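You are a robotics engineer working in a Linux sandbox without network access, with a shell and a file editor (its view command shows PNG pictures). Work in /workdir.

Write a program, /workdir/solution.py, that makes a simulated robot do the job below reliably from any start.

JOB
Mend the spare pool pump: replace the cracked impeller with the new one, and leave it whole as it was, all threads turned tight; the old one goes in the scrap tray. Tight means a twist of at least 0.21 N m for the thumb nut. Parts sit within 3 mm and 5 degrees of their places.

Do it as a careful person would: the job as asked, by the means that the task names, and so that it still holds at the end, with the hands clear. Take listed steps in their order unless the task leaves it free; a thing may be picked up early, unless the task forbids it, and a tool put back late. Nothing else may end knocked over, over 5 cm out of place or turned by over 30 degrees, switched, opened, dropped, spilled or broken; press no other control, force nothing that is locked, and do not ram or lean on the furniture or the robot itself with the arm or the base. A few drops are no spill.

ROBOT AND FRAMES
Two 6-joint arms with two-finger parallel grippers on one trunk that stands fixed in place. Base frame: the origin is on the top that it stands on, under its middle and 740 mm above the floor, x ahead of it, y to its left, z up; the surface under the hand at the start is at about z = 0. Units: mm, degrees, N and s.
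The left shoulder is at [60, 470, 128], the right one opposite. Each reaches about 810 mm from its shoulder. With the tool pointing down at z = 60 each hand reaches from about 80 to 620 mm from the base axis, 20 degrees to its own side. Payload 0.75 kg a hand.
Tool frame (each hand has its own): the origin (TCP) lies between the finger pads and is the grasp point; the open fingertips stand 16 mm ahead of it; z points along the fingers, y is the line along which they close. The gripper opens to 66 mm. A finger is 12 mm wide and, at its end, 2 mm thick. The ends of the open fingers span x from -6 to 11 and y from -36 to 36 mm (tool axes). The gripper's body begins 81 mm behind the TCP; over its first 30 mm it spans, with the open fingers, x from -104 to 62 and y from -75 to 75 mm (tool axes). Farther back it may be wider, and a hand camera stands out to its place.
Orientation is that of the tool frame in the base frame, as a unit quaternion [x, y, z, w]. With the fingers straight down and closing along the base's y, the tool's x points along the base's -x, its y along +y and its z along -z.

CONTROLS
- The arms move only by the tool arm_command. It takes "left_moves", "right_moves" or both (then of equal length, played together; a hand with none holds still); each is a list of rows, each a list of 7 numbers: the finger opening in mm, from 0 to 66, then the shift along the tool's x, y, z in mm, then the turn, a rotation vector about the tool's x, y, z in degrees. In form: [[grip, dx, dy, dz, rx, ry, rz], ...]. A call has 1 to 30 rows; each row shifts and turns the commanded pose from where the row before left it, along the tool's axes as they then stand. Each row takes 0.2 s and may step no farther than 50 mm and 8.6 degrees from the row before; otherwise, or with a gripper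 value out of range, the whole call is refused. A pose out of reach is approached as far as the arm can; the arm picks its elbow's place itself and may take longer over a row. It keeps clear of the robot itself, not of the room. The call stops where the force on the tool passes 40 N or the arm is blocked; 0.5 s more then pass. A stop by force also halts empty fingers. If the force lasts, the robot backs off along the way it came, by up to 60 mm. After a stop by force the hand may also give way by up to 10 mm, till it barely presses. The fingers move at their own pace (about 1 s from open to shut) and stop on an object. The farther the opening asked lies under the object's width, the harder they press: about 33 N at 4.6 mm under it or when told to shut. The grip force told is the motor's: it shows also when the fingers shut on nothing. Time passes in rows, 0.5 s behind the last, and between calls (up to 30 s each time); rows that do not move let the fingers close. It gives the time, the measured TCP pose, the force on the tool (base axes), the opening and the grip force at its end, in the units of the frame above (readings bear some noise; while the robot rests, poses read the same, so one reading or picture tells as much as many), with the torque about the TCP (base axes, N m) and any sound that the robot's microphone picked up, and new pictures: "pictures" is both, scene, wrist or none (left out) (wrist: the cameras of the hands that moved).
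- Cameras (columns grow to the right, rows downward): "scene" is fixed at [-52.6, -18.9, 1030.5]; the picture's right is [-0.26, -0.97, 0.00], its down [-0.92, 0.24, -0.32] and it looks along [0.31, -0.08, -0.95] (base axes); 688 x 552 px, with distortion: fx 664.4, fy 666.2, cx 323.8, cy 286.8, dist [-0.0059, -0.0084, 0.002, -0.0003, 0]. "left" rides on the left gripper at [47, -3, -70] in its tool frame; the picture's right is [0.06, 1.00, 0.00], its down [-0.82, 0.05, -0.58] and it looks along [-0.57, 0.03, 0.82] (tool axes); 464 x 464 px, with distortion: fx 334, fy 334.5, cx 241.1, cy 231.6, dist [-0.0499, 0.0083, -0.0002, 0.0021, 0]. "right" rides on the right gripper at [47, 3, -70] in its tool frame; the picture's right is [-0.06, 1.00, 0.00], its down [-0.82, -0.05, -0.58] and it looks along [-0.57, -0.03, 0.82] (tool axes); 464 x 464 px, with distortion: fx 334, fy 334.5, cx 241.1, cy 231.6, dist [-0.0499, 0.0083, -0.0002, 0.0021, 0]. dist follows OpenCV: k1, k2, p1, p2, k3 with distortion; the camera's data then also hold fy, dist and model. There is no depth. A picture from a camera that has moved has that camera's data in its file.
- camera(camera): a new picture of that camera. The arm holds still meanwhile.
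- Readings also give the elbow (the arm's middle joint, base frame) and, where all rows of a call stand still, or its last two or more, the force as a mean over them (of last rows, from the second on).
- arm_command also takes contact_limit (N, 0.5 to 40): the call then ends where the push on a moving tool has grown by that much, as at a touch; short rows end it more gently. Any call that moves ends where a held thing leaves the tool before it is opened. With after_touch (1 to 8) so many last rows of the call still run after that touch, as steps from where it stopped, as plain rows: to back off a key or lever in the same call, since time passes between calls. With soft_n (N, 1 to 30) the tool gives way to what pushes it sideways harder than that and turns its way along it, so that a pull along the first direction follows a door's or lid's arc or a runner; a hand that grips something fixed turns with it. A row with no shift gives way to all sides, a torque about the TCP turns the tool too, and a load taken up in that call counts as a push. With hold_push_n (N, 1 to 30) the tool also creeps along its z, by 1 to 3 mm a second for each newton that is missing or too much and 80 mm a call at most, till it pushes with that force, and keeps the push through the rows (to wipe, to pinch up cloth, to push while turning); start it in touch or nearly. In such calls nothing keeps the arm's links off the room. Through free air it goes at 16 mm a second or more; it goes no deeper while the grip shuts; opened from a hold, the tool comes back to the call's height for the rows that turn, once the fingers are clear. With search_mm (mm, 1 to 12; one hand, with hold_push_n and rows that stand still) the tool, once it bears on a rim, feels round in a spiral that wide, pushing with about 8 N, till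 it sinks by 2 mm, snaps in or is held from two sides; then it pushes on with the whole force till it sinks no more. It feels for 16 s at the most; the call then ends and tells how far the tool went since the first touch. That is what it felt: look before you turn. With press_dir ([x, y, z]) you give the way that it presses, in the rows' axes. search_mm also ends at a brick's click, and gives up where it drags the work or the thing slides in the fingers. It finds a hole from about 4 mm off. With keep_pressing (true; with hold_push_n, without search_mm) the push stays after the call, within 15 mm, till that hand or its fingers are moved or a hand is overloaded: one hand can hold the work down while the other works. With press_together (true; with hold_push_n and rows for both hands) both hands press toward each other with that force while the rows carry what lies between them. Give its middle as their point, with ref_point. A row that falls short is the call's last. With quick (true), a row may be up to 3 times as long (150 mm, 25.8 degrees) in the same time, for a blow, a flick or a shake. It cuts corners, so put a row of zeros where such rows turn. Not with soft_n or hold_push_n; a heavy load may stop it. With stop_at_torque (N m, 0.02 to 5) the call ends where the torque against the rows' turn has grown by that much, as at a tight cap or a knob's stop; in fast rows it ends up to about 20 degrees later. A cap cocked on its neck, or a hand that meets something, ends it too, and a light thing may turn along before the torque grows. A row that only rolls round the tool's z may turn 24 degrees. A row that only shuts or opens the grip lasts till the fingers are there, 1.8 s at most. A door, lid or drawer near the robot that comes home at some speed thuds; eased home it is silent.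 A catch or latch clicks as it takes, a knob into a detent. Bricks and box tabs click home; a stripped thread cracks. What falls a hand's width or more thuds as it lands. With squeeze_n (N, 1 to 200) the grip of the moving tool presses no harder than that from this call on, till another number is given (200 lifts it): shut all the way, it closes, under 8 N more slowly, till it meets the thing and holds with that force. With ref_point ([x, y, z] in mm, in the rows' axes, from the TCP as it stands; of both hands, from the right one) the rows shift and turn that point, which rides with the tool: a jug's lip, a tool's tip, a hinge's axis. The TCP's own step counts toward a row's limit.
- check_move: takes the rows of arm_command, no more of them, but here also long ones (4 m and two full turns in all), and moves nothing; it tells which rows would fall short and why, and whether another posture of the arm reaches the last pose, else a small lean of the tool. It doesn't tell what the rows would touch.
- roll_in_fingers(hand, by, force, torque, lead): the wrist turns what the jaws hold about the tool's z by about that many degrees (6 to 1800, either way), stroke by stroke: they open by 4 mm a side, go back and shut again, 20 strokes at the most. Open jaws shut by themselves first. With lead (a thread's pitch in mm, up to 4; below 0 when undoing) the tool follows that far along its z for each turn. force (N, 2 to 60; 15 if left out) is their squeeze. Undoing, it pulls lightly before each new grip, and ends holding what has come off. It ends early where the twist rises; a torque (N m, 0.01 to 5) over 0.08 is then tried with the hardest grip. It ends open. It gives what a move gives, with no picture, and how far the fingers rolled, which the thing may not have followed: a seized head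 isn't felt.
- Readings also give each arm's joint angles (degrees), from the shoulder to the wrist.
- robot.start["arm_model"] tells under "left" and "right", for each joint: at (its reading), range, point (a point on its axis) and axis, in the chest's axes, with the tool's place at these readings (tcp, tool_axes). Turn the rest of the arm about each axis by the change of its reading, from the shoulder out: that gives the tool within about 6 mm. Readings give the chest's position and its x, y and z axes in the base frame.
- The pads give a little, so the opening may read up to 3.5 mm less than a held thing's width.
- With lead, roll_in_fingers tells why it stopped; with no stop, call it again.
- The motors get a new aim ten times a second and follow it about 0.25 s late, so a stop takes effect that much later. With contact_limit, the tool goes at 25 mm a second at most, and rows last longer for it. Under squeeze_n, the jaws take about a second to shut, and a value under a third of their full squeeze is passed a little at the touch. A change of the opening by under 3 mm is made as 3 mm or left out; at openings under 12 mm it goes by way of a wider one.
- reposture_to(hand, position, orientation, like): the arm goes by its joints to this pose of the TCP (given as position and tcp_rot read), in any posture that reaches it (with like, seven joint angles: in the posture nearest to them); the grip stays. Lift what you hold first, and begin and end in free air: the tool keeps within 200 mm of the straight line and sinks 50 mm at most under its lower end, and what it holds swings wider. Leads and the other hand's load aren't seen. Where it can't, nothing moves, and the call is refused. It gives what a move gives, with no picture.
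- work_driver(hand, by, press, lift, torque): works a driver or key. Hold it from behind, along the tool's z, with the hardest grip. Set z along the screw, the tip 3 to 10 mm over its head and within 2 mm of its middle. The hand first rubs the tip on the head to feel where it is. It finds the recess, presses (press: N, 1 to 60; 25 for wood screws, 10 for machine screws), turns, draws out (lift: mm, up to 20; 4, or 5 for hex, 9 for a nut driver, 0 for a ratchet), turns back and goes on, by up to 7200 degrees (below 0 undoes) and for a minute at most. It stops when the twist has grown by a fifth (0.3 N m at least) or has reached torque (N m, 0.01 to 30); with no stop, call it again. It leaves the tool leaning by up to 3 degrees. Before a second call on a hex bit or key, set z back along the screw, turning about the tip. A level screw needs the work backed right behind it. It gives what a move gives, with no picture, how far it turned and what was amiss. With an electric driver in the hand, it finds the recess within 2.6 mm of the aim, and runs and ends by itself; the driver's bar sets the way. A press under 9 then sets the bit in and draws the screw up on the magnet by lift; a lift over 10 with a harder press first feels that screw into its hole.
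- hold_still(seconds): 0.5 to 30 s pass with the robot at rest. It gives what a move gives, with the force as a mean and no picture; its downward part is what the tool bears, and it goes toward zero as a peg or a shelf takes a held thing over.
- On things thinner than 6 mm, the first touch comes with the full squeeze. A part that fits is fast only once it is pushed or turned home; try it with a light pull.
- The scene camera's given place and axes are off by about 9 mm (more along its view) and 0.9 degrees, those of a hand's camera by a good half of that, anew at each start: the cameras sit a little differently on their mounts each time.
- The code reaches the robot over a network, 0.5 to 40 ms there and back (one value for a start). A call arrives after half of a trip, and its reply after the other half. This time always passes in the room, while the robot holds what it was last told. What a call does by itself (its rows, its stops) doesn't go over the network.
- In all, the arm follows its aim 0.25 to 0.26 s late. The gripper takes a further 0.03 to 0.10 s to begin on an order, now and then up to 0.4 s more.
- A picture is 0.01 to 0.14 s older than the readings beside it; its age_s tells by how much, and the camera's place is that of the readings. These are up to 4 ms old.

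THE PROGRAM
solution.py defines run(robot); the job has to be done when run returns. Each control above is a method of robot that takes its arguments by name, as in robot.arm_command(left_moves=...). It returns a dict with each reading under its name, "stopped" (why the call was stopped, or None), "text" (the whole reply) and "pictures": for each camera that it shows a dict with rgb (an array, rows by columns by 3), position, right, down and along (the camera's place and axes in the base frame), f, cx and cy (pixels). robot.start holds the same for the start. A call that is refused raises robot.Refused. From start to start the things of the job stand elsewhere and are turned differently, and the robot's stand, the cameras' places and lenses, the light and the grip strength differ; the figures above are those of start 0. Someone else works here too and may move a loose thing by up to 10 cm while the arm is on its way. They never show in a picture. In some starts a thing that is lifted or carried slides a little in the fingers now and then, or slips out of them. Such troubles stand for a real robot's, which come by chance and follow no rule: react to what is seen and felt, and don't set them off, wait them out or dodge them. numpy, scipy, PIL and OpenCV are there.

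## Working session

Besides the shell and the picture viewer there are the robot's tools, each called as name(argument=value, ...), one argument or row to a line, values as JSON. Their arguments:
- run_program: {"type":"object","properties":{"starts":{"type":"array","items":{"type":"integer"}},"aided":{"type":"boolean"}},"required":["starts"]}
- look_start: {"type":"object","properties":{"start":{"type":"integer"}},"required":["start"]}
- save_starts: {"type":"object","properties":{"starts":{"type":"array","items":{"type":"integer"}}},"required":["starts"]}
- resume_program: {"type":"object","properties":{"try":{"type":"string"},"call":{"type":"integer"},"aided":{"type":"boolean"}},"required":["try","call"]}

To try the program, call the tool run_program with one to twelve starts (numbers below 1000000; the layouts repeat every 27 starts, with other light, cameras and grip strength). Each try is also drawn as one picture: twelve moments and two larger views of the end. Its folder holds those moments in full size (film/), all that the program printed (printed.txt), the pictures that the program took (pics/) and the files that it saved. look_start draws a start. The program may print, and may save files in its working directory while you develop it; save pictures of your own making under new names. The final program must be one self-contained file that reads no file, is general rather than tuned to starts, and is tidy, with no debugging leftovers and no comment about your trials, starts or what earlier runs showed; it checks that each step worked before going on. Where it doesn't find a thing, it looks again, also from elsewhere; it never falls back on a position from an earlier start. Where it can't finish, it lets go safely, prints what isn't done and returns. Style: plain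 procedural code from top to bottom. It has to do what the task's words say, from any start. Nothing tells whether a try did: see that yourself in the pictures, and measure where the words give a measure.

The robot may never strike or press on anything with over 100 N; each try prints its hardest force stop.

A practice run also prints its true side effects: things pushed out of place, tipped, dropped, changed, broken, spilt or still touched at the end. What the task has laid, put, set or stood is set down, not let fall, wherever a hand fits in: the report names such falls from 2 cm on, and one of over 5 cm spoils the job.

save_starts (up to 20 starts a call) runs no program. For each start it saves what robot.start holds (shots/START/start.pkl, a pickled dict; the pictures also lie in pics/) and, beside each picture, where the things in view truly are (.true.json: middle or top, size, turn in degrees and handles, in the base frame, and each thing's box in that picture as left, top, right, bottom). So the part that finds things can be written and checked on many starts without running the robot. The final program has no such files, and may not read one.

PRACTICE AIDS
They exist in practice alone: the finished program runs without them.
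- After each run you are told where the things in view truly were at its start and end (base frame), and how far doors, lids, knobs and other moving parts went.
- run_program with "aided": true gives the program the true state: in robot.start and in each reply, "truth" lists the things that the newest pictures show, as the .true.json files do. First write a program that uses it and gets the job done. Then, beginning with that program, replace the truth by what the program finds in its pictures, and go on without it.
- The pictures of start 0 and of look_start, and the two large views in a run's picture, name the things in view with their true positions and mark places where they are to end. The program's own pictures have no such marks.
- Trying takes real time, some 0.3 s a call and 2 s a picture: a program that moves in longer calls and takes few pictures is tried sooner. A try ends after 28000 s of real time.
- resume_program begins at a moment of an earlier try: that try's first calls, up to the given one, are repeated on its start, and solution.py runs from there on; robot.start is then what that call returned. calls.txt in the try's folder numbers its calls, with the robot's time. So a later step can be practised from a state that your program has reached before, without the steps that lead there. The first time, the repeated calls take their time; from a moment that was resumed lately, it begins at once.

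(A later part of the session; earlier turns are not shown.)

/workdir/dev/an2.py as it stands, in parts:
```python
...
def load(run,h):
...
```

```bash
cd /workdir/dev; cat p3_parts.py old/p3_moves.py
```

```text
# ---------------------------------------------------------------- the parts and how they are seen

def ring(radius, z, centre=(0, 0), start=0, end=360):
    angles = np.radians(np.linspace(start, end, int(max(radius * (end - start) / 150, 14)), endpoint=False))
    return at_height(centre, z) + radius * np.c_[np.cos(angles), np.sin(angles), 0 * angles]


def line(start, end):
    return np.linspace(start, end, int(length(np.subtract(end, start)) / 3) + 2)


def vane_edge(side):
    radii = np.linspace(15, 37.5, 13)
    angles = np.radians(VANE[0] - VANE[1] * (radii - 25))
    middle = np.c_[radii * np.cos(angles), radii * np.sin(angles), np.full(len(radii), 12.0)]
    normal = np.cross(np.gradient(middle, axis=0), UP)
    return middle + VANE[2] * side * normal / np.linalg.norm(normal, axis=1, keepdims=True)


def repeated(curves, count):
    return [curve @ rot_z(360 * i / count).T for i in range(count) for curve in curves]


def shape(curves, solids, period, grip=0.0, width=0.0):
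    """A kind of part, from its foot's middle: edges, upright cylinders (x, y, radius, top), the turn after
    which it looks the same, and the height and width of its hold."""
    tangents = np.concatenate([np.gradient(curve, axis=0, edge_order=2) for curve in curves])
    solids = np.array(solids, float)
    return {"points": np.concatenate(curves), "tangents": tangents / np.linalg.norm(tangents, axis=1, keepdims=True),
            "solids": solids, "period": period, "grip": grip, "width": width, "height": solids[:, 3].max(),
            "radius": (np.hypot(solids[:, 0], solids[:, 1]) + solids[:, 2]).max()}


VANE = [118.0, 2.68, 1.5]
BOSSES = STUD_SPACING * np.array([[-1, 1], [1, 1], [1, -1], [-1, -1]])
NUT = shape([ring(14.9, 19, end=180), ring(14.9, 19, start=180), ring(3, 19)], [(0, 0, 15, 19)], 0, 13, 30)
IMPELLER = shape([ring(10, 31), ring(12, 29), ring(40, 3)] + repeated([vane_edge(-1), vane_edge(1)], 6),
                 [(0, 0, 40, 3), (0, 0, 12, 29)], 60, 23.7, 24)
DIFFUSER = shape([ring(15, 46), ring(20, 46), ring(46, 25.4)]
                 + repeated([line((25, side, 27.4), (42, side, 27.4)) for side in (-0.75, 0.75)], 12),
                 [(0, 0, 46, 25.4), (0, 0, 20, 46)], 30, 39, 40)
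HOUSING = shape([ring(16, 86), ring(24, 86)] + [line((-60, side, 30), (-80, side, 30)) for side in (-17, 17)]
                + repeated([ring(54.2, 54, start=-34, end=36), ring(3.75, 54, BOSSES[1]),
                            ring(8, 54, BOSSES[1], -80, 170)], 4),
                [(0, 0, 54, 54), (0, 0, 24, 86), (-66, 0, 16, 30)] + [(x, y, 8, 54) for x, y in BOSSES], 360, 67, 48)
TRAY = shape(repeated([line((half, -52, 30), (half, 52, 30)) for half in (62, 65)], 4), [(0, 0, 90, 0)], 90)


def tones(view):
    """The picture with its dark tones stretched."""
    return np.sqrt(view["rgb"].astype(np.float32) + 6)


def behind_fingers(view, points):
    """Which points the hand's own fingers hide or touch in the picture."""
    camera = (view["at"] - view["tcp"]) @ view["tool"]
    ray = (points - view["at"]) @ view["tool"]
    hidden = np.zeros(points.shape[:-1], bool)
    for back in (-1, 2, 6, 11, 17, 24, 32, 41, 50, 60):
        share = (FINGERTIP - back - camera[2]) / np.maximum(ray[..., 2], 1e-3)
        x, y = camera[0] + share * ray[..., 0], np.abs(camera[1] + share * ray[..., 1]) - view["opening"] / 2
        hidden |= (share < 1.05) & (y > -1) & (y < 5 + 0.36 * back) & (x > -3.5 - 0.36 * back) & (x < 11 + 0.4 * back)
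    return hidden


def in_sight(view, kind, at, rot):
    """Which of a part's edge points the picture shows."""
    points = at + kind["points"] @ rot.T
    seen = inside(view, project(view, points), 5) & ~behind_fingers(view, points)
    ray = (view["at"] - at) @ rot - kind["points"]
    for x, y, radius, top in kind["solids"]:
        rise = (top - kind["points"][:, 2]) / ray[:, 2]
        nearest = np.sum(([x, y] - kind["points"][:, :2]) * ray[:, :2], 1) / (np.sum(ray[:, :2] ** 2, 1) + 1e-9)
        passing = kind["points"][:, :2] + np.clip(nearest, 0, np.maximum(rise, 0))[:, None] * ray[:, :2] - [x, y]
        seen &= (rise < 1e-4) | (np.linalg.norm(passing, axis=1) > radius - 0.1)
    return seen


def flattened(view, image, at, rot, half, cell):
    """The image as it lies on a square round a point, with the mask of what the picture shows of it."""
    steps = cell * np.arange(-half, half + 1)
    points = at + steps[None, :, None] * rot[:, 0] + steps[:, None, None] * rot[:, 1]
    pixels = project(view, points).astype(np.float32)
    coarse = points[::4, ::4]
    ahead = (coarse - view["at"]) @ view["rot"][:, 2] > 0.6 * np.linalg.norm(coarse - view["at"], axis=2)
    clear = np.repeat(np.repeat(ahead & ~behind_fingers(view, coarse), 4, 0), 4, 1)[:len(steps), :len(steps)]
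    return cv2.remap(image, pixels[..., 0], pixels[..., 1], cv2.INTER_LINEAR), clear & inside(view, pixels)


def match(view, kind, at, rot, within, turns):
    """Slides and turns a part's outline in its plane; gives the best agreement (0 to 1), place and rotation."""
    cell = 1.0 if within < 40 else 1.4
    size, span = int(kind["radius"] / cell) + 3, int(within / cell)
    blur = 0.45 * cell * view["lens"][0, 0] / length(at + rot[:, 2] * kind["height"] - view["at"])
    image, scores = cv2.GaussianBlur(tones(view), (0, 0), max(blur, 0.5)), np.zeros((len(turns), 2 * span + 1, 2 * span + 1))
    for z in np.unique(kind["points"][:, 2]):
        flat, clear = flattened(view, image, at + z * rot[:, 2], rot, size + span, cell)
        dy, dx = np.gradient(flat, axis=(0, 1))
        weight = clear / ((dx * dx + dy * dy).sum(2) + 0.06)
        fields = [cv2.GaussianBlur(field.sum(2) * weight.astype(np.float32), (0, 0), 0.5)
                  for field in (dy * dy - dx * dx, -2 * dx * dy)]
        level = kind["points"][:, 2] == z
        for score, turn in zip(scores, turns):
            spots = np.round(kind["points"][level] @ rot_z(turn).T / cell).astype(int) + size
            angles = 2 * (np.arctan2(kind["tangents"][level, 1], kind["tangents"][level, 0]) + np.radians(turn))
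            for field, share in zip(fields, (np.cos(angles), np.sin(angles))):
                pattern = np.zeros((2 * size + 1, 2 * size + 1), np.float32)
                np.add.at(pattern, (spots[:, 1], spots[:, 0]), share)
                score += cv2.matchTemplate(field, pattern, cv2.TM_CCORR)
    turn, row, column = np.unravel_index(scores.argmax(), scores.shape)
    return (scores.max() / len(kind["points"]), at + cell * rot @ [column - span, row - span, 0],
            rot @ rot_z(turns[turn]))


def edge_gaps(view, image, kind, at, rot, window):
    """For the edge points in sight: the nearest edge in the picture, the way across it and its strength."""
    seen = np.flatnonzero(in_sight(view, kind, at, rot))
    points = at + kind["points"][seen] @ rot.T
    pixels = project(view, points)
    along = project(view, points + 0.1 * kind["tangents"][seen] @ rot.T) - pixels
    across = along[:, ::-1] * [1, -1] / np.linalg.norm(along, axis=1, keepdims=True)
    steps = np.arange(-2 * window - 1, 2 * window + 1.01, 0.5)
    probes = pixels[:, None] + steps[:, None] * across[:, None]
    slope = np.linalg.norm([np.gradient(sample(image[..., c], probes), 0.5, axis=1) for c in range(3)], axis=0)
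    before, here, after = slope[:, :-2], slope[:, 1:-1], slope[:, 2:]
    merit = np.where((here >= before) & (here > after), np.sqrt(here) * np.exp(-0.5 * (steps[1:-1] / window) ** 2), 0)
    best = np.arange(len(seen)), merit.argmax(1)
    offset = steps[1:-1][best[1]] + 0.25 * (after[best] - before[best]) / np.maximum(
        2 * here[best] - before[best] - after[best], 1e-6)
    strength = np.where(merit[best] > 0, here[best] ** 2 / (here[best] ** 2 + 0.04), 0)
    return seen, pixels + np.clip(offset, steps[0], steps[-1])[:, None] * across, across, strength


def refine(view, kind, at, rot, axes, spread):
    """Fits a part's pose to the picture's edges. It may shift along and turn about the axes by about spread;
    also gives the share of its outline in sight that lies on edges."""
    image, x = cv2.GaussianBlur(tones(view), (0, 0), 0.8), np.zeros(6)
    pivot = at + kind["grip"] * rot[:, 2]
    per_mm = view["lens"][0, 0] / length(pivot - view["at"])

    def pose(x):
        turned = to_matrix(axes @ x[3:]) @ rot
        return pivot + axes @ x[:3] - kind["grip"] * turned[:, 2], turned

    def gaps(x, seen, edges, across):
        moved, turned = pose(x)
        return np.sum((project(view, moved + kind["points"][seen] @ turned.T) - edges) * across, 1)

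    def misses(x, seen, edges, across, strength):
        return np.r_[gaps(x, seen, edges, across) * strength, x / spread]

    for window in (1.2, 1.0, 0.7, 0.5, 0.4):
        found = edge_gaps(view, image, kind, *pose(x), max(window * per_mm, 1.0))
        if len(found[0]) < 12:
            return at, rot, 0.0
        x = least_squares(misses, x, args=found, loss="cauchy", f_scale=max(0.4 * window * per_mm, 0.5),
                          x_scale=np.minimum(spread, 1), max_nfev=8).x
    return *pose(x), float(np.mean((np.abs(gaps(x, *found[:3])) < max(0.35 * per_mm, 0.8)) * found[3]))

# ---------------------------------------------------------------- carrying

CLEAR_HEIGHT = 262.0


def raised(hand, point, rot, z):
    """The pose at the height z over a point, leaned outward as far as the arm needs."""
    across = np.cross(point - SHOULDER[hand], UP)
    for lean in np.arange(0, 60, 2.0):
        leaned = to_matrix(across / length(across) * lean) @ rot
        if reaches(hand, at_height(point, z), leaned):
            break
    return at_height(point, z), leaned


def travel(robot, hand, point, rot, clear=CLEAR_HEIGHT, **options):
    """Goes straight up to the clear height, across, and straight down to the pose."""
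    start, goal = planned_pose(hand), (point, rot)
    if not reaches(hand, point, rot, -4):
        raise Trouble("a place is out of the %s arm's reach" % hand)
    over_start, over_goal = (raised(hand, p, r, max(p[2], clear)) for p, r in (start, goal))
    path = straight_path(hand, start, over_start, 30) if start[0][2] < clear - 1 else []
    path += joint_path(hand, path[-1] if path else ARM[hand]["q"], joints_for(hand, *over_goal))
    if point[2] < clear - 1:
        path += straight_path(hand, over_goal, goal, 30)
    return play(robot, hand, path, **options)


def lag(hand):
    """How far the hand is held off its planned place."""
    return true_pose(hand)[0] - planned_pose(hand)[0]


def shift_by(robot, hand, shift, step=15.0, **options):
    point, rot = planned_pose(hand)
    return glide(robot, hand, point + shift, rot, step, **options)


def lower_to_touch(robot, hand, depth, press=3.0, step=3.0):
    """Goes down by depth, and on till the hand is held back by press; gives the height where it rests."""
    shift_by(robot, hand, -UP * depth, step)
    for _ in range(6):
        note("lower", true_pose(hand)[0], lag(hand), NOW[hand + "_ft_force"])  # DEV
        if lag(hand)[2] > press or NOW["stopped"]:
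            return true_pose(hand)[0][2]
        shift_by(robot, hand, -UP * 2.5, step)
    return None


def relax(robot, hand):
    """Takes the push off what the hand rests on."""
    point, rot = planned_pose(hand)
    glide(robot, hand, at_height(point, true_pose(hand)[0][2]), rot)


# ---------------------------------------------------------------- thumb nuts

NUT_OPEN = 42.0


def nut_stroke(hand, top):
    """The joint settings of the longest clockwise stroke that the hand has on a nut with its top at this point."""
    for lean in (0, 1.5, 3):
        rot = facing(hand, top, lean)
        if reaches(hand, top + 8 * UP, rot, -1):
            q = joints_for(hand, top + UP, rot)
            return [np.r_[q[:5], roll * SENSE[hand][5]] for roll in np.linspace(-165, 165, 15)]
    for half in range(64, 23, -4):
        for tilt in (16, 20, 24, 27):
            rots = [facing(hand, top, tilt, turn) for turn in np.linspace(half, -half, half // 4 + 1)]
            points = [top - 6 * UP - rot @ [3.5, 0, 7] for rot in rots]
            if all(reaches(hand, point + 7 * UP, rot, -1) for point, rot in zip(points, rots)):
                return [joints_for(hand, point, rot) for point, rot in zip(points, rots)]
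    raise Trouble("a nut is out of reach")


def stroke_angle(hand, stroke):
    rots = [forward(hand, q)[1] for q in stroke]
    return sum(length(to_vector(a.T @ b)) for a, b in zip(rots, rots[1:]))


def pose_of(hand, q):
    point, rot = forward(hand, q + ARM[hand]["offset"])
    return point + ARM[hand]["shift"], rot


def go_round_nut(robot, hand, top):
    """Brings the open fingers down round a nut, in the middle of their stroke."""
    stroke = nut_stroke(hand, top)
    point, rot = pose_of(hand, stroke[len(stroke) // 2])
    ARM[hand]["grip"] = NUT_OPEN
    travel(robot, hand, *raised(hand, point, rot, point[2] + 24))
    glide(robot, hand, point, rot, 8)
    settle(robot, hand, point, rot, 0.8, 3)


def unscrew(robot, hand, top):
    """Turns a nut back, stroke by stroke, till a light pull lifts it off its stud."""
    go_round_nut(robot, hand, top)
    turned, first = 0.0, True
    while turned < 3600:
        stroke = nut_stroke(hand, top + UP * turned / 360)
        back = stroke[len(stroke) // 2:] if first else stroke[:1] + stroke
        grips = [NUT_OPEN] * len(back) if first else [0] + [NUT_OPEN] * len(stroke)
        play(robot, hand, back + stroke[::-1], grips + [0] * len(stroke))
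        if not 25 < opening(hand) < 32:
            raise Trouble("the fingers lost a nut")
        turned, first, height = turned + stroke_angle(hand, stroke), False, true_pose(hand)[0][2]
        note("stroke", turned, opening(hand), lag(hand), NOW[hand + "_torque"], truth("thumb nut", top))  # DEV
        shift_by(robot, hand, UP * 6, 3)
        if true_pose(hand)[0][2] - height > 3:
            return turned
    raise Trouble("a nut doesn't come off")
```

```bash
cd /workdir/dev; cat tools.py vm.py mont.py tune.py; for t in t5 t6 t7 t8 t9; do echo "## $t"; cat $t.py; done; ls ../runs; ls ../shots/0 ../shots/0/*
```

```text
import sys,glob; sys.path.insert(0,'/workdir/dev')
import lib
from lib import *
lib.note=lambda *a:print(*[("%.2f" % v if isinstance(v, (float, np.floating)) else v) for v in a])
from PIL import Image
def vload(f,state=None):
    v,A,J=pickle.load(open(f,'rb'))
    if state: A,_,J,_=pickle.load(open(state,'rb'))
    ARM.update(A); JOB.update(J)
    if v['hand'] and state:
        a=A[v['hand']]; v=corrected(v,a['offset'],a['shift'],a['mount'])
    return v
def circ(c,r,z,n=72):
    t=np.linspace(0,2*np.pi,n); return at_height(c,z)+r*np.c_[np.cos(t),np.sin(t),0*t]
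def draw(v,curves,scale=3,crop=None,gamma=1.0,dots=True):
    im=cv2.resize((255*(v['rgb']/255.)**gamma).astype(np.uint8),None,fx=scale,fy=scale,interpolation=cv2.INTER_CUBIC)
    cols=[(0,255,0),(0,255,255),(255,255,0),(255,0,255),(80,160,255),(255,128,0),(255,255,255)]
    for i,c in enumerate(curves):
        uv=(project(v,c)+0.5)*scale-0.5
        for u in uv:
            if np.all(np.abs(u)<5000): cv2.circle(im,(int(round(u[0])),int(round(u[1]))),1,cols[i%7],-1)
    if crop: im=im[crop[1]*scale:crop[3]*scale,crop[0]*scale:crop[2]*scale]
    return im
def save(ims,cols=3,name='/workdir/pics/m.png'):
    h=max(i.shape[0] for i in ims); w=max(i.shape[1] for i in ims)
    W=np.zeros((h*((len(ims)+cols-1)//cols),w*min(cols,len(ims)),3),np.uint8)
    for k,i in enumerate(ims): W[h*(k//cols):h*(k//cols)+i.shape[0],w*(k%cols):w*(k%cols)+i.shape[1]]=i
    Image.fromarray(W).save(name)
def fitcirc(vs,c,r,z,gamma=0.5,win=3,img=None,arc=None):
    """refine r,z of a circle with known centre by edge strength over views"""
    G=[]
    for v in vs:
        g=gaussian_filter((img(v) if img else brightness(v)**gamma),0.8); G.append(np.hypot(*np.gradient(g)))
    best=[]
    for rr in r+np.arange(-win,win,0.2):
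        for zz in z+np.arange(-win,win,0.2):
            best.append((sum(np.sqrt(sample(g,project(v,circ(c,rr,zz)))).mean() for v,g in zip(vs,G)),rr,zz))
    return np.array(max(best))
def rect(v,c,yaw,z,half=50,res=0.125,gamma=0.7,grid=10):
    u,w=np.meshgrid(np.arange(-half,half,res),-np.arange(-half,half,res))
    P=at_height(c,z)+np.stack([u,w,0*u],-1)@rot_z(yaw).T
    uv=project(v,P).astype(np.float32)
    im=cv2.remap((255*(v['rgb']/255.)**gamma).astype(np.uint8),uv[...,0],uv[...,1],cv2.INTER_CUBIC)
    if grid:
        for a in np.arange(-(half//grid)*grid,half,grid):
            for b in np.arange(-(half//grid)*grid,half,grid):
                cv2.drawMarker(im,(int((a+half)/res),int((half-b)/res)),(0,255,0) if a and b else (255,0,0),cv2.MARKER_CROSS,5)
    return im
def overlay(v,kind,at,rot,scale=2,gamma=0.7):
    s=in_sight(v,kind,at,rot); P=at+kind['points']@rot.T
    return draw(v,[P[s],P[:0],P[:0],P[~s]],scale,gamma=gamma)
def ang(rot): return bearing(rot[:,0])
def tiltv(rot): return np.degrees(rot[:2,2])
#!/usr/bin/env python3
# vm.py cols scale gamma patterns...
import sys; sys.path.insert(0,'/workdir/dev')
from tools import *
fs=[f for p in sys.argv[4:] for f in sorted(glob.glob(p))]
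ims=[]
for f in fs:
    im=draw(vload(f),[],float(sys.argv[2]),gamma=float(sys.argv[3])); cv2.putText(im,f.split('/')[-1][:-4],(3,12),0,0.45,(0,255,0),1); ims.append(im)
save(ims,int(sys.argv[1]))
#!/usr/bin/env python3
import sys
from PIL import Image, ImageDraw
# mont.py out cols scale files... ; file may have :x0,y0,x1,y1 crop
out,cols,scale=sys.argv[1],int(sys.argv[2]),float(sys.argv[3])
ims=[]
for f in sys.argv[4:]:
    crop=None
    if ':' in f: f,c=f.split(':'); crop=tuple(map(int,c.split(',')))
    im=Image.open(f).convert('RGB')
    if crop: im=im.crop(crop)
    im=im.resize((int(im.width*scale),int(im.height*scale)),Image.LANCZOS)
    d=ImageDraw.Draw(im); t=f.split('/')[-1][:-4]; d.rectangle((0,0,6*len(t)+4,12),fill=(0,0,0)); d.text((2,0),t,fill=(255,255,0))
    ims.append(im)
w=max(i.width for i in ims); h=max(i.height for i in ims)
W=Image.new('RGB',(w*min(cols,len(ims)),h*((len(ims)+cols-1)//cols)))
for k,i in enumerate(ims): W.paste(i,(w*(k%cols),h*(k//cols)))
W.save(out)
import sys,time; sys.path.insert(0,'/workdir/dev')
from tools import *
def tune(files,make,p0,at,yaw,fixz=True,sig=1.0):
    vs=[vload(f) for f in files]; ims=[cv2.GaussianBlur(tones(v),(0,0),0.8) for v in vs]
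    x=np.r_[0,0,0,0,np.zeros(len(p0))]
    def M(x): return make(*(np.array(p0)+x[4:])),np.array(at)+x[:3],rot_z(yaw+x[3])
    for w in (1.0,.7,.5,.5,.4,.4):
        k,a,r=M(x); F=[edge_gaps(v,im,k,a,r,max(1,w*334/length(a+UP*k['grip']-v['at']))) for v,im in zip(vs,ims)]
        def res(x):
            k,a,r=M(x)
            return np.concatenate([np.sum((project(v,a+k['points'][f[0]]@r.T)-f[1])*f[2],1)*f[3] for v,f in zip(vs,F)]+[x[4:]/sig,[x[2]*(100 if fixz else .1),x[3]*.1]])
        x=least_squares(res,x,loss='cauchy',f_scale=.6).x
    print('pose',np.array(at)+x[:3],yaw+x[3],'params',np.array(p0)+x[4:],'med',np.median(np.abs(res(x))))
def rg(r,z,n,c=(0,0),a=0,b=360):
    t=np.radians(np.linspace(a,b,n,endpoint=False)); return at_height(c,z)+r*np.c_[np.cos(t),np.sin(t),0*t]
G=lambda *p:[f for q in p for f in sorted(glob.glob('/workdir/runs/'+q))]
c=[281.12,112.16]
def imp(r1,z1,r2,z2,r3,z3,v1,v2,v3,vz):
    def ve(side):
        radii=np.linspace(15,37.5,13); ang=np.radians(115.7-v1*(radii-25)+v3*0.01*(radii-25)**2)
        m=np.c_[radii*np.cos(ang),radii*np.sin(ang),np.full(13,vz)]; n=np.cross(np.gradient(m,axis=0),UP)
        return m+v2*side*n/np.linalg.norm(n,axis=1,keepdims=True)
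    return shape([rg(r1,z1,24),rg(r2,z2,28),rg(r3,z3,96)]+repeated([ve(-1),ve(1)],6),[(0,0,39,2),(0,0,12,28)],60,23.7,24)
tune(G('016_start0/views/*impeller*','016_start0/views/*above*','017_start0/views/*gripped*'),imp,[10,31,12,29,40,3,2.68,1.5,0,12],c+[142],1.27)
def dif(r1,z1,r2,r3,z3,w,rz):
    return shape([rg(r1,z1,36),rg(r2,z1,48),rg(r3,z3,100)]+repeated([line((25,s,rz),(42,s,rz)) for s in (-w,w)],12),[(0,0,45,24),(0,0,20,45)],30,39,40)
tune(G('015_start0/views/*diffuser*','016_start0/views/*gripped*'),dif,[15,46,20,46,25.4,.75,27.4],c+[138],1.27)
def hou(r1,z1,r2,r3,z3,rh,rb,s,pw,pz):
    B=(s,s)
    return shape([rg(r1,z1,38),rg(r2,z1,56)]+[line((-60,q,pz),(-80,q,pz)) for q in (-pw,pw)]+repeated([rg(r3,z3,25,a=-34,b=36),rg(rh,z3,14,B),rg(rb,z3,14,B,-80,170)],4),[(0,0,53,53),(0,0,24,85)],360,67,48)
tune(G('012_start0/views/*housing*','015_start0/views/*gripped*','015_start0/views/*around*'),hou,[16,86,24,54.2,54,3.75,8,45.6,17,30],c+[138],1.27)
tune(G('015_start0/views/*parked*'),hou,[16,86,24,54.2,54,3.75,8,45.6,17,30],[288.4,333,0],1.2)
def nut(r1,r2,z): return shape([rg(r1,z,36),rg(r2,z,14)],[(0,0,14,18)],0,13,30)
vload(G('012_start0/views/*housing*')[0])
N=studs(JOB['pump'],JOB['yaw'],192)
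import pickle
for n in N:
    fs=G('008_start0/views/*calib*'); 
    vs=[vload(f,'/workdir/runs/008_start0/state_calib.pkl') for f in fs]
    for i,v in enumerate(vs): pickle.dump((v,ARM,JOB),open('/tmp/v%d.pkl'%i,'wb'))
    tune(['/tmp/v%d.pkl'%i for i in range(len(vs))],nut,[14.7,3,19],n,0); print('   ',n)
## t5
def run(robot):
    restore('012_start0','nutsoff'); NOW.update(robot.start)
    h='left'; c=JOB['pump']; resync(robot,h)
    R=facing(h,c,0); p=at_height(c,212)-R@[3.5,0,0]
    ARM[h]['grip']=62
    travel(robot,h,p+UP*30,R); glide(robot,h,p,R,8); settle(robot,h,p,R,0.8,3); look(robot,h,'around')
    set_grip(robot,h,0); look(robot,h,'gripped'); note(opening(h),lag(h))
    for i in range(8):
        shift_by(robot,h,UP*(4 if i<2 else 12),4); look(robot,h,'lift'); note(opening(h),lag(h),NOW[h+'_ft_force'],truth('pump housing'),truth('pump diffuser'))
    spot=np.array([290.,330,74])
    p,R=planned_pose(h)
    travel(robot,h,spot+UP*10,R,clear=p[2]); look(robot,h,'over'); note(truth('pump housing'))
    z=lower_to_touch(robot,h,12); relax(robot,h)
    set_grip(robot,h,62); note('set',z); JOB['housing']=planned_pose(h)
    shift_by(robot,h,UP*40,10); look(robot,h,'parked'); note(truth('pump housing'))
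    travel(robot,h,*viewing_pose(h,at_height(c,180),0,0,150))
    tour(robot,h,at_height(c,175),'diffuser')
    checkpoint('housingoff')
## t6
def run(robot):
    restore('015_start0','housingoff'); NOW.update(robot.start)
    h='left'; c=JOB['pump']
    R=facing(h,c,0); p=at_height(c,184)-R@[3.5,0,0]
    ARM[h]['grip']=54
    travel(robot,h,p+UP*40,R); glide(robot,h,p,R,8); settle(robot,h,p,R,0.8,3); look(robot,h,'around')
    set_grip(robot,h,0); look(robot,h,'gripped'); note(opening(h),lag(h))
    for i in range(5):
        shift_by(robot,h,UP*(4 if i<2 else 24),6); look(robot,h,'lift'); note(opening(h),lag(h),NOW[h+'_ft_force'],truth('pump diffuser'),truth('cracked impeller'))
    spot=np.array([425.,210,46])
    p,R=planned_pose(h)
    travel(robot,h,spot+UP*10,R,clear=p[2]); look(robot,h,'over'); note(truth('pump diffuser'))
    z=lower_to_touch(robot,h,12); relax(robot,h)
    set_grip(robot,h,54); note('set',z); JOB['diffuser']=planned_pose(h)
    shift_by(robot,h,UP*40,10); look(robot,h,'parked'); note(truth('pump diffuser'))
    travel(robot,h,*viewing_pose(h,at_height(c,180),0,0,150))
    tour(robot,h,at_height(c,165),'impeller')
    R=facing(h,c,0); p=at_height(c,173)-R@[3.5,0,0]
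    ARM[h]['grip']=40
    travel(robot,h,p+UP*50,R); glide(robot,h,p+UP*10,R,8); look(robot,h,'above')
    checkpoint('diffuseroff')
## t7
def run(robot):
    restore('016_start0','diffuseroff'); NOW.update(robot.start)
    h='left'; c=JOB['pump']
    R=facing(h,c,0); p=at_height(c,174)-R@[3.5,0,0]
    glide(robot,h,p,R,8); settle(robot,h,p,R,0.8,3)
    set_grip(robot,h,0); look(robot,h,'gripped'); note(opening(h),lag(h))
    for i in range(12):
        shift_by(robot,h,UP*2.5,6); look(robot,h,'lift'); note(opening(h),lag(h),NOW[h+'_ft_force'],truth('cracked impeller'))
        if lag(h)[2]<-8: checkpoint('stuck'); return
    shift_by(robot,h,UP*50,10)
    spot=np.array([190.,225,32])
    p,R=planned_pose(h)
    travel(robot,h,spot+UP*10,R,clear=p[2]); look(robot,h,'over'); note(truth('cracked impeller'))
    z=lower_to_touch(robot,h,12); relax(robot,h)
    set_grip(robot,h,44); note('set',z); JOB['old']=planned_pose(h)
    shift_by(robot,h,UP*40,10); look(robot,h,'parked'); note(truth('cracked impeller'))
    travel(robot,h,*viewing_pose(h,at_height(c,180),0,0,150))
    tour(robot,h,at_height(c,160),'shaft')
    R=facing(h,c,0); p=at_height(c,173)-R@[3.5,0,0]
    travel(robot,h,p+UP*50,R); glide(robot,h,p+UP*10,R,8); look(robot,h,'above')
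    checkpoint('bare')
## t8
def run(robot):
    restore('010_start0','free'); NOW.update(robot.start)
    h='left'; c=JOB['pump']; N=studs(c,JOB['yaw'],NUT_TOP)
    shift_by(robot,h,UP*12,5); resync(robot,h)
    v=look(robot,h,'held'); hole=nut_holes(v); ray=rays(v,hole)[0]
    note('hole',hole)
    # assume top at tool z=1
    o=v['tool'].T@(v['at']-v['tcp']); d=v['tool'].T@ray
    for z in (0,1,2): note(z,o+d*(z-o[2])/d[2])
    for off in ((0,0),(1.5,0),(0,-1.5),(2.5,0),(0,2.5),(-3.5,0)):
        top=N[0]+[off[0],off[1],0]
        st=nut_stroke(h,top+UP*16); play(robot,h,[st[0]],rest=1); p,R=pose_of(h,st[0]); settle(robot,h,p,R,0.6,3)
        note('OFF',off,truth('thumb nut',top))
        for k in range(7):
            shift_by(robot,h,-UP*2,2); note('  down',true_pose(h)[0]-N[0],lag(h),NOW[h+'_ft_force'])
        q=ARM[h]['q']
        for a in np.linspace(-165,165,5)[1:]:
            play(robot,h,[np.r_[q[:5],-a]]); note('  roll',a,true_pose(h)[0]-N[0],NOW[h+'_ft_force'],NOW[h+'_torque'])
        look(robot,h,'rolled'); note(truth('thumb nut',top))
        z=true_pose(h)[0][2]; relax(robot,h); shift_by(robot,h,UP*6,3); dz=true_pose(h)[0][2]-z; note('  pull',dz)
        for k in range(3):
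            if dz>3: break
            shift_by(robot,h,-UP*5,3); q=ARM[h]['q']
            if k: play(robot,h,[q,np.r_[q[:5],-165],np.r_[q[:5],-165]],[42,42,0])
            play(robot,h,[np.r_[q[:5],165]]); z=true_pose(h)[0][2]; shift_by(robot,h,UP*6,3); dz=true_pose(h)[0][2]-z; note('  undo pull',dz)
        shift_by(robot,h,UP*8,3)
## t9
def run(robot):
    start_arms(robot)
    swing(robot,'right',np.array([300.,-170,290]),rot_z(90)@DOWN)
    R0=rot_z(90)@DOWN
    # left camera looks horizontally along -y
    look_dir=np.array([0.0,-1,-0.05]); 
    Rl=rot_z(-90)@rot_y(-55)@DOWN
    cam=np.array([300.,190,370]); p=cam-Rl@[47,0,-70]
    for t in (55,50,45,40):
        Rl=rot_z(-90)@rot_y(-t)@DOWN; p=cam-Rl@[47,0,-70]
        if reaches('left',p,Rl): break
    note(t,p)
    swing(robot,'left',p,Rl); set_grip(robot,'left',66)
    for a,g in ((0,66),(90,66),(0,30),(-90,30),(-150,30),(-45,66)):
        ARM['right']['grip']=g
        swing(robot,'right',np.array([300.,-170,290]),R0@rot_z(a),rest=3)
        JOB['other']=true_pose('right'); look(robot,'left','hand')
003_start3
004_start3
004_start5
004_start8
005_start4
006_start0
006_start12
006_start6
006_start9
007_start0
007_start2
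008_start0
008_start2
009_start0
010_start0
011_start0
012_start0
013_start0
014_start0
015_start0
016_start0
017_start0
018_start0
019_start0
../shots/0/start.pkl

../shots/0:
pics
start.pkl

../shots/0/pics:
000_left.json
000_left.png
000_left.true.json
000_right.json
000_right.png
000_right.true.json
000_scene.json
000_scene.png
000_scene.true.json
```

View /workdir/start0/pics/000_scene.png

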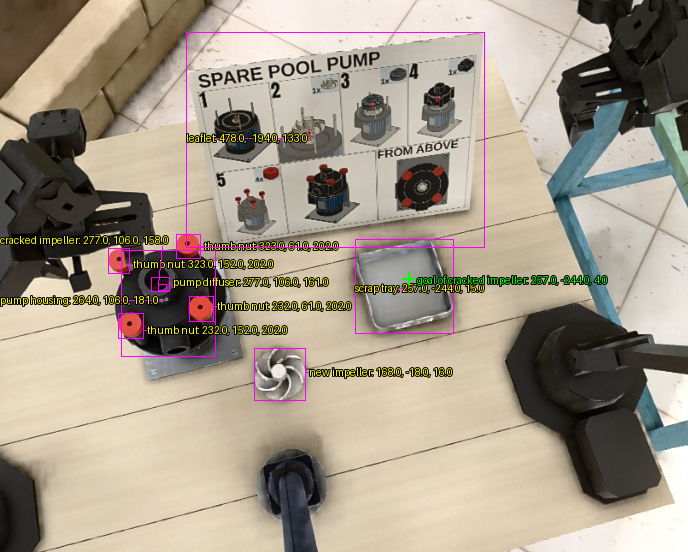

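```bash
cd /workdir; python3 - <<'E'
import json,glob
for s in range(27):
    T={}
    for c in ('scene','left','right'):
        d=json.load(open(f'shots/{s}/pics/000_{c}.true.json'))
        if s==0 and c=='scene': print(json.dumps(d)[:1800])
        things=d if isinstance(d,list) else d.get('things',d)
        for t in things:
            if t['name'] not in ('thumb nut',): T[t['name']]=t
    print(s,' | '.join('%s %s y%.0f'%(k.split()[-1][:5]+k[0],[round(x) for x in T[k]['centre'][:2]],T[k]['yaw']) for k in ('pump diffuser','pump housing','new impeller','scrap tray','leaflet') if k in T))
E
python3 dev/mont.py pics/m.png 6 0.46 $(for s in $(seq 0 23); do echo shots/$s/pics/000_scene.png; done)
```

```text
{"time_s": 0.0, "things": [{"name": "new impeller", "centre": [168.0, -18.0, 16.0], "size": [80.0, 80.0, 31.0], "yaw": -116.0, "tilt": 0, "foot_top_z": [0.0, 31.0], "box": [254, 348, 305, 400]}, {"name": "pump diffuser", "centre": [277.0, 106.0, 161.0], "size": [92.0, 92.0, 46.0], "yaw": -90.0, "tilt": 0, "foot_top_z": [138.0, 184.0], "box": [151, 277, 169, 291]}, {"name": "pump housing", "centre": [264.0, 106.0, 181.0], "size": [109.0, 136.0, 86.0], "yaw": -90.0, "tilt": 0, "foot_top_z": [138.0, 224.0], "box": [121, 250, 215, 356]}, {"name": "thumb nut", "centre": [232.0, 152.0, 202.0], "size": [30.0, 30.0, 19.0], "yaw": -90.0, "tilt": 0, "foot_top_z": [192.0, 211.0], "box": [118, 313, 143, 338]}, {"name": "thumb nut", "centre": [323.0, 152.0, 202.0], "size": [30.0, 30.0, 19.0], "yaw": -90.0, "tilt": 0, "foot_top_z": [192.0, 211.0], "box": [108, 248, 129, 273]}, {"name": "thumb nut", "centre": [232.0, 61.0, 202.0], "size": [30.0, 30.0, 19.0], "yaw": -90.0, "tilt": 0, "foot_top_z": [192.0, 211.0], "box": [189, 296, 213, 321]}, {"name": "thumb nut", "centre": [323.0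, 61.0, 202.0], "size": [30.0, 30.0, 19.0], "yaw": -90.0, "tilt": 0, "foot_top_z": [192.0, 211.0], "box": [176, 234, 200, 258]}, {"name": "cracked impeller", "centre": [277.0, 106.0, 158.0], "size": [80.0, 80.0, 31.0], "yaw": -90.0, "tilt": 0, "foot_top_z": [142.0, 173.0], "box": [158, 284, 166, 290]}, {"name": "spare scrap", "top": [257.0, -244.0, 4.0], "size": [124.0, 124.0], "yaw": -90.0}, {"name": "scrap tray", "centre": [257.0, -244.0, 15.0], "size": [130.0, 130.0, 30.0], "yaw": -90.0, "tilt": 0, "foot_top_z": [0.0, 30.0], "box": [355, 239, 453, 333]}, {"name": "leaflet", "centre": [478.0, -194.0, 133.0], "size": [420.0, 193.0, 265.0], "yaw": -95.0, "tilt": 0, "foot_top_z": [0.0, 265.0], "box": [186, 32, 
0 diffup [277, 106] y-90 | housip [264, 106] y-90 | impeln [168, -18] y-116 | trays [257, -244] y-90 | leafll [478, -194] y-95
1 diffup [348, 106] y-90 | housip [334, 106] y-90 | impeln [200, 110] y84 | trays [328, -244] y-90
2 housip [370, 71] y-90 | impeln [264, -77] y-75 | trays [363, -279] y-90 | leafll [609, -193] y-83
3 diffup [348, 106] y-90 | housip [334, 106] y-90 | impeln [212, -18] y155 | trays [328, -244] y-90 | leafll [549, -198] y-103
4 housip [370, 71] y-90 | impeln [203, 17] y-28 | trays [363, -279] y-90
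5 housip [334, -35] y-90 | impeln [190, -68] y-46 | trays [328, -385] y-90 | leafll [528, -317] y-98
6 housip [264, 35] y-90 | impeln [111, -115] y162 | trays [257, -315] y-90 | leafll [492, -287] y-82
7 diffup [348, 106] y-90 | housip [334, 106] y-90 | impeln [268, -30] y-119 | trays [328, -244] y-90
8 housip [370, 71] y-90 | impeln [192, 2] y160 | trays [363, -279] y-90
9 housip [334, 35] y-90 | impeln [146, -81] y54 | trays [328, -315] y-90 | leafll [540, -297] y-75
10 diffup [348, 106] y-90 | housip [334, 106] y-90 | impeln [203, 47] y132 | trays [328, -244] y-90
11 housip [334, 106] y-90 | impeln [192, -68] y140 | trays [328, -244] y-90 | leafll [525, -217] y-77
12 diffup [383, 71] y-90 | housip [370, 71] y-90 | impeln [213, -21] y158 | trays [363, -279] y-90 | leafll [583, -225] y-88
13 diffup [348, 106] y-90 | housip [334, 106] y-90 | impeln [266, -64] y-144 | trays [328, -244] y-90
14 diffup [277, 106] y-90 | housip [264, 106] y-90 | impeln [134, -35] y39 | trays [257, -244] y-90 | leafll [474, -154] y-102
15 diffup [348, -35] y-90 | housip [334, -35] y-90 | impeln [196, -232] y142 | trays [328, -385] y-90 | leafll [578, -341] y-98
16 housip [334, -35] y-90 | impeln [193, -25] y27 | trays [328, -385] y-90 | leafll [588, -332] y-97
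17 diffup [348, 106] y-90 | housip [334, 106] y-90 | impeln [186, -24] y127 | trays [328, -244] y-90
18 diffup [348, 106] y-90 | housip [334, 106] y-90 | impeln [252, -17] y-40 | trays [328, -244] y-90
19 diffup [348, 106] y-90 | housip [334, 106] y-90 | impeln [261, -7] y4 | trays [328, -244] y-90 | leafll [556, -206] y-102
20 diffup [348, 35] y-90 | housip [334, 35] y-90 | impeln [234, -92] y-32 | trays [328, -315] y-90
21 diffup [277, 35] y-90 | housip [264, 35] y-90 | impeln [187, -127] y-74 | trays [257, -315] y-90 | leafll [496, -283] y-86
22 housip [334, -35] y-90 | impeln [154, -252] y-21 | trays [328, -385] y-90 | leafll [564, -353] y-83
23 housip [334, 35] y-90 | impeln [185, 160] y-172 | trays [201, -197] y-150 | leafll [578, -282] y-93
24 housip [264, 35] y-90 | impeln [134, -64] y-158 | trays [257, -315] y-90 | leafll [498, -201] y-86
25 diffup [348, 106] y-90 | housip [334, 106] y-90 | impeln [196, -21] y24 | trays [328, -244] y-90 | leafll [547, -176] y-107
26 diffup [348, 106] y-90 | housip [334, 106] y-90 | impeln [167, -56] y142 | trays [328, -244] y-90
```

View /workdir/pics/m.png

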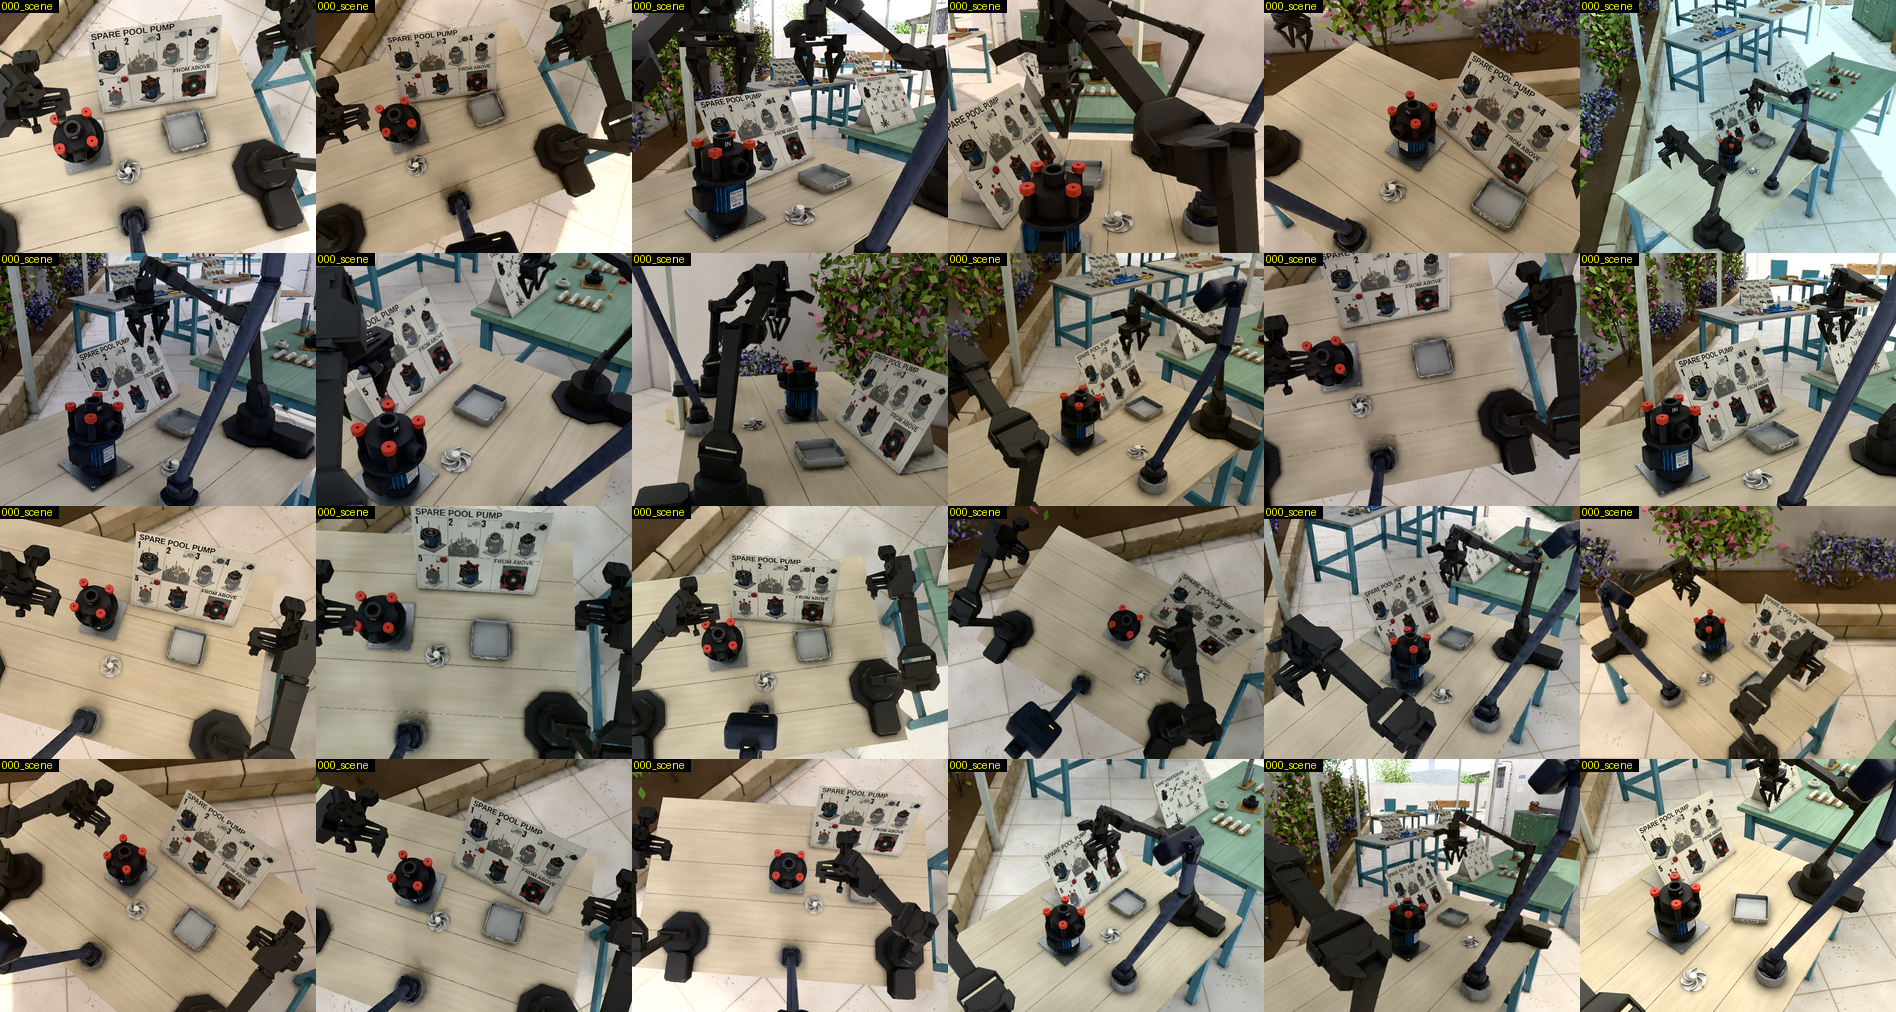

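```bash
cd /workdir; python3 - <<'E'
import pickle
for s in range(27):
    d=pickle.load(open(f'shots/{s}/start.pkl','rb'))
    print(s,d['left_position'],d['left_joint angles'],d['right_position'],d['right_joint angles'])
E
ls runs/014_start0 runs/017_start0; tail -30 runs/014_start0/notes.txt; cat runs/017_start0/printed.txt | tail
```

```text
0 [250.8, 145.0, 359.9] [59.6, 12.1, 0.0, 47.7, 0.0, 121.2, 59.4] [300.8, -469.6, 324.3] [0.1, -19.1, 0.0, 91.0, 0.0, 108.9, 0.0]
1 [279.6, 219.0, 360.3] [48.8, 1.8, 0.0, 61.7, 0.0, 117.6, 48.6] [300.5, -469.8, 324.5] [0.0, -19.1, 0.0, 91.0, 0.0, 108.9, 0.1]
2 [258.9, 131.1, 360.0] [59.6, 16.9, 0.0, 40.4, 0.2, 123.8, 59.4] [258.6, -128.7, 359.4] [59.8, 17.4, 0.0, 39.7, 0.0, 124.0, 59.5]
3 [305.3, 180.6, 360.2] [49.7, 12.8, 0.0, 46.6, 0.0, 121.6, 49.5] [300.4, -469.8, 324.1] [0.1, -19.1, 0.0, 91.0, 0.0, 108.9, 0.1]
4 [300.3, 471.0, 323.9] [-0.3, -19.0, 0.0, 91.1, 0.0, 109.0, -0.3] [300.3, -469.8, 324.2] [0.0, -19.1, 0.0, 91.1, 0.1, 109.0, -0.3]
5 [300.9, 469.8, 354.6] [0.1, -16.8, 0.0, 82.9, -0.1, 114.9, -0.2] [286.8, -207.2, 359.9] [49.2, 4.7, 0.0, 58.1, 0.0, 118.3, 49.0]
6 [300.9, 468.8, 356.3] [0.3, -16.8, 0.0, 82.5, -0.1, 115.2, 0.3] [249.3, -146.5, 360.1] [59.6, 11.6, 0.0, 48.5, 0.1, 121.1, 59.3]
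7 [302.4, 184.9, 359.6] [49.6, 11.4, 0.0, 48.8, 0.0, 120.9, 49.4] [300.1, -469.7, 324.3] [0.0, -19.1, 0.0, 91.0, 0.0, 109.0, 0.3]
8 [251.7, 144.5, 359.5] [59.5, 12.4, 0.0, 47.3, 0.0, 121.4, 59.2] [260.2, -125.9, 359.6] [59.8, 18.5, 0.0, 37.9, 0.0, 124.7, 59.5]
9 [301.0, 470.8, 354.0] [-0.2, -16.9, 0.0, 83.0, 0.1, 114.9, -0.3] [300.5, -187.2, 359.5] [49.6, 10.6, 0.0, 49.9, 0.0, 120.6, 49.4]
10 [258.5, 130.9, 359.4] [59.6, 16.8, 0.0, 40.7, 0.1, 123.6, 59.4] [300.5, -469.8, 324.2] [0.1, -19.0, 0.0, 91.0, 0.0, 109.0, 0.2]
11 [299.9, 471.3, 323.9] [-0.3, -19.1, 0.0, 91.1, 0.0, 109.0, -0.3] [300.1, -469.3, 323.9] [0.2, -19.1, 0.0, 91.1, -0.1, 109.0, -0.3]
12 [256.0, 135.7, 360.0] [59.7, 15.3, 0.0, 42.9, -0.1, 122.9, 59.3] [300.0, -469.7, 323.9] [0.2, -19.0, 0.0, 91.1, -0.1, 109.1, -0.3]
13 [254.3, 139.2, 359.9] [59.6, 14.1, 0.0, 44.8, 0.0, 122.3, 59.3] [300.2, -469.4, 324.5] [0.2, -19.1, 0.0, 91.0, 0.0, 109.0, -0.3]
14 [251.2, 144.1, 359.5] [59.6, 12.4, 0.0, 47.5, 0.0, 121.4, 59.3] [300.1, -469.9, 324.4] [-0.1, -19.1, 0.0, 91.0, 0.1, 109.0, -0.4]
15 [301.1, 469.8, 354.6] [0.1, -16.8, 0.0, 82.8, -0.1, 115.0, -0.2] [285.2, -210.7, 359.7] [49.0, 3.9, 0.0, 59.1, 0.0, 118.2, 48.8]
16 [300.8, 469.8, 354.6] [0.1, -16.8, 0.0, 82.9, -0.1, 115.0, -0.3] [311.4, -280.1, 360.1] [37.1, -2.1, 0.0, 66.5, 0.0, 116.8, 36.9]
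17 [252.8, 143.4, 359.7] [59.5, 12.8, 0.0, 46.7, 0.1, 121.6, 59.3] [300.4, -470.0, 324.3] [0.0, -19.1, 0.0, 91.0, 0.0, 109.0, 0.1]
18 [299.0, 190.8, 359.9] [49.5, 9.7, 0.0, 51.3, 0.0, 120.2, 49.2] [300.5, -469.8, 324.4] [0.1, -19.1, 0.0, 91.0, 0.0, 109.0, 0.0]
19 [303.2, 184.2, 360.1] [49.6, 11.8, 0.0, 48.2, 0.0, 121.1, 49.4] [300.6, -469.8, 324.0] [0.1, -19.1, 0.0, 91.0, -0.1, 108.9, -0.3]
20 [300.6, 470.2, 353.0] [0.0, -16.9, 0.0, 83.3, -0.1, 114.7, 0.2] [260.0, -125.3, 359.4] [59.8, 18.7, 0.0, 37.6, 0.1, 124.8, 59.5]
21 [300.6, 470.0, 354.7] [0.0, -16.8, 0.0, 82.9, 0.0, 115.0, 0.2] [252.1, -141.8, 359.6] [59.6, 13.1, 0.0, 46.4, 0.1, 121.7, 59.3]
22 [300.6, 469.5, 355.5] [0.2, -16.8, 0.0, 82.7, 0.0, 115.0, -0.2] [293.6, -299.4, 360.4] [36.2, -7.2, 0.0, 72.2, 0.0, 116.1, 36.0]
23 [300.1, 469.4, 323.9] [0.3, -19.1, 0.0, 91.1, -0.2, 108.9, 0.2] [300.3, -469.4, 324.3] [0.1, -19.1, 0.0, 91.0, 0.0, 109.0, 0.2]
24 [300.3, 470.9, 324.0] [-0.2, -19.0, 0.0, 91.0, 0.0, 109.0, -0.3] [300.4, -470.2, 323.8] [-0.1, -19.0, 0.0, 91.1, 0.1, 109.0, -0.3]
25 [251.6, 143.2, 359.7] [59.6, 12.8, 0.0, 46.8, 0.1, 121.6, 59.3] [300.4, -469.4, 324.0] [0.1, -19.0, 0.0, 91.0, 0.0, 109.0, 0.0]
26 [260.1, 128.7, 359.3] [59.6, 17.8, 0.0, 39.1, 0.0, 124.3, 59.4] [300.0, -470.1, 324.2] [0.0, -19.1, 0.0, 91.0, 0.0, 109.1, 0.2]
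runs/014_start0:
calls.txt
film
film.png
notes.txt
pics
printed.txt
solution.py

runs/017_start0:
calls.txt
film
film.png
notes.txt
pics
printed.txt
solution.py
state_bare.pkl
views
 [ 61.63  10.59  74.6  -10.06  73.91  38.95]
 [ 60.25   9.47  76.14  -6.63  71.61  29.47]
 [ 58.75   8.71  77.16  -2.81  70.    19.59]
 [ 57.17   8.33  77.68   1.26  69.18   9.46]
 [ 55.57   8.33  77.68   5.42  69.18  -0.77]
 [ 53.99   8.71  77.17   9.49  70.   -10.91]
 [ 52.48   9.47  76.14  13.31  71.61 -20.79]
 [ 51.1   10.59  74.6   16.74  73.91 -30.27]
 [ 49.88  12.04  72.57  19.7   76.83 -39.28]
 [ 48.84  13.81  70.05  22.16  80.27 -47.79]
 [ 48.01  15.88  67.05  24.14  84.13 -55.8 ]]
[180 484s] [0.28 1.21 3.73] [-0.2  -0.5   0.03  0.26 -0.12  0.16]
[181 490s] [-0.21  0.51 -1.5 ] [-0.21 -0.12  0.35  0.53 -0.24 -0.2 ]
[182 496s] [-0.7   0.16 -1.37] [-0.05 -0.44  0.9   0.28 -0.84  0.32]
[183 503s] [ 0.19  0.31 -0.79] [-0.22 -0.15  0.3   0.46 -0.32 -0.21]
[184 509s] [-1.09  0.09 -0.69] [-0.08 -0.11  0.17  0.5  -0.05 -0.12]
[185 515s] [ 0.09  0.81 -1.19] [-0.24 -0.27  0.53  0.48 -0.44 -0.19]
[185 515s] with grips
[186 523s] [-0.21  0.29 -1.07] [-0.14 -0.25  0.52  0.35 -0.49 -0.19]
[187 524s]   up [ 0.39 -0.58 -0.47] [-0.11 -0.02  0.1   0.25 -0.32 -0.15]
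[188 532s] [-0.11  0.48 -0.45] [-0.11 -0.3   0.51  0.25 -0.47 -0.19]
[189 533s]   up [ 0.08  0.6  -1.42] [-0.07 -0.28  0.69  0.07 -0.56  0.09]
[190 540s] [-0.01  0.79 -0.75] [-0.16 -0.23  0.43  0.3  -0.31 -0.14]
[191 541s]   up [-0.61  1.12 -0.75] [-0.11 -0.14  0.25  0.31  0.08 -0.08]
[192 549s] [-0.51 -0.03 -0.01] [ 0.02 -0.04  0.04  0.1   0.    0.07]
[193 550s]   up [-0.11 -0.7  -0.64] [-0.01  0.05  0.03  0.15 -0.15  0.15]
[194 557s] [-0.51  0.28 -0.88] [-0.11 -0.33  0.6   0.37 -0.55  0.07]
[195 558s]   up [-0.31  1.12 -0.83] [-0.09 -0.15  0.31  0.17 -0.01  0.07]
[196 566s] [ 0.09  0.29 -0.95] [-0.13 -0.1   0.28  0.26 -0.25  0.11]
[197 567s]   up [-0.01  0.32 -0.56] [-0.12 -0.09  0.19  0.26 -0.14  0.17]
```

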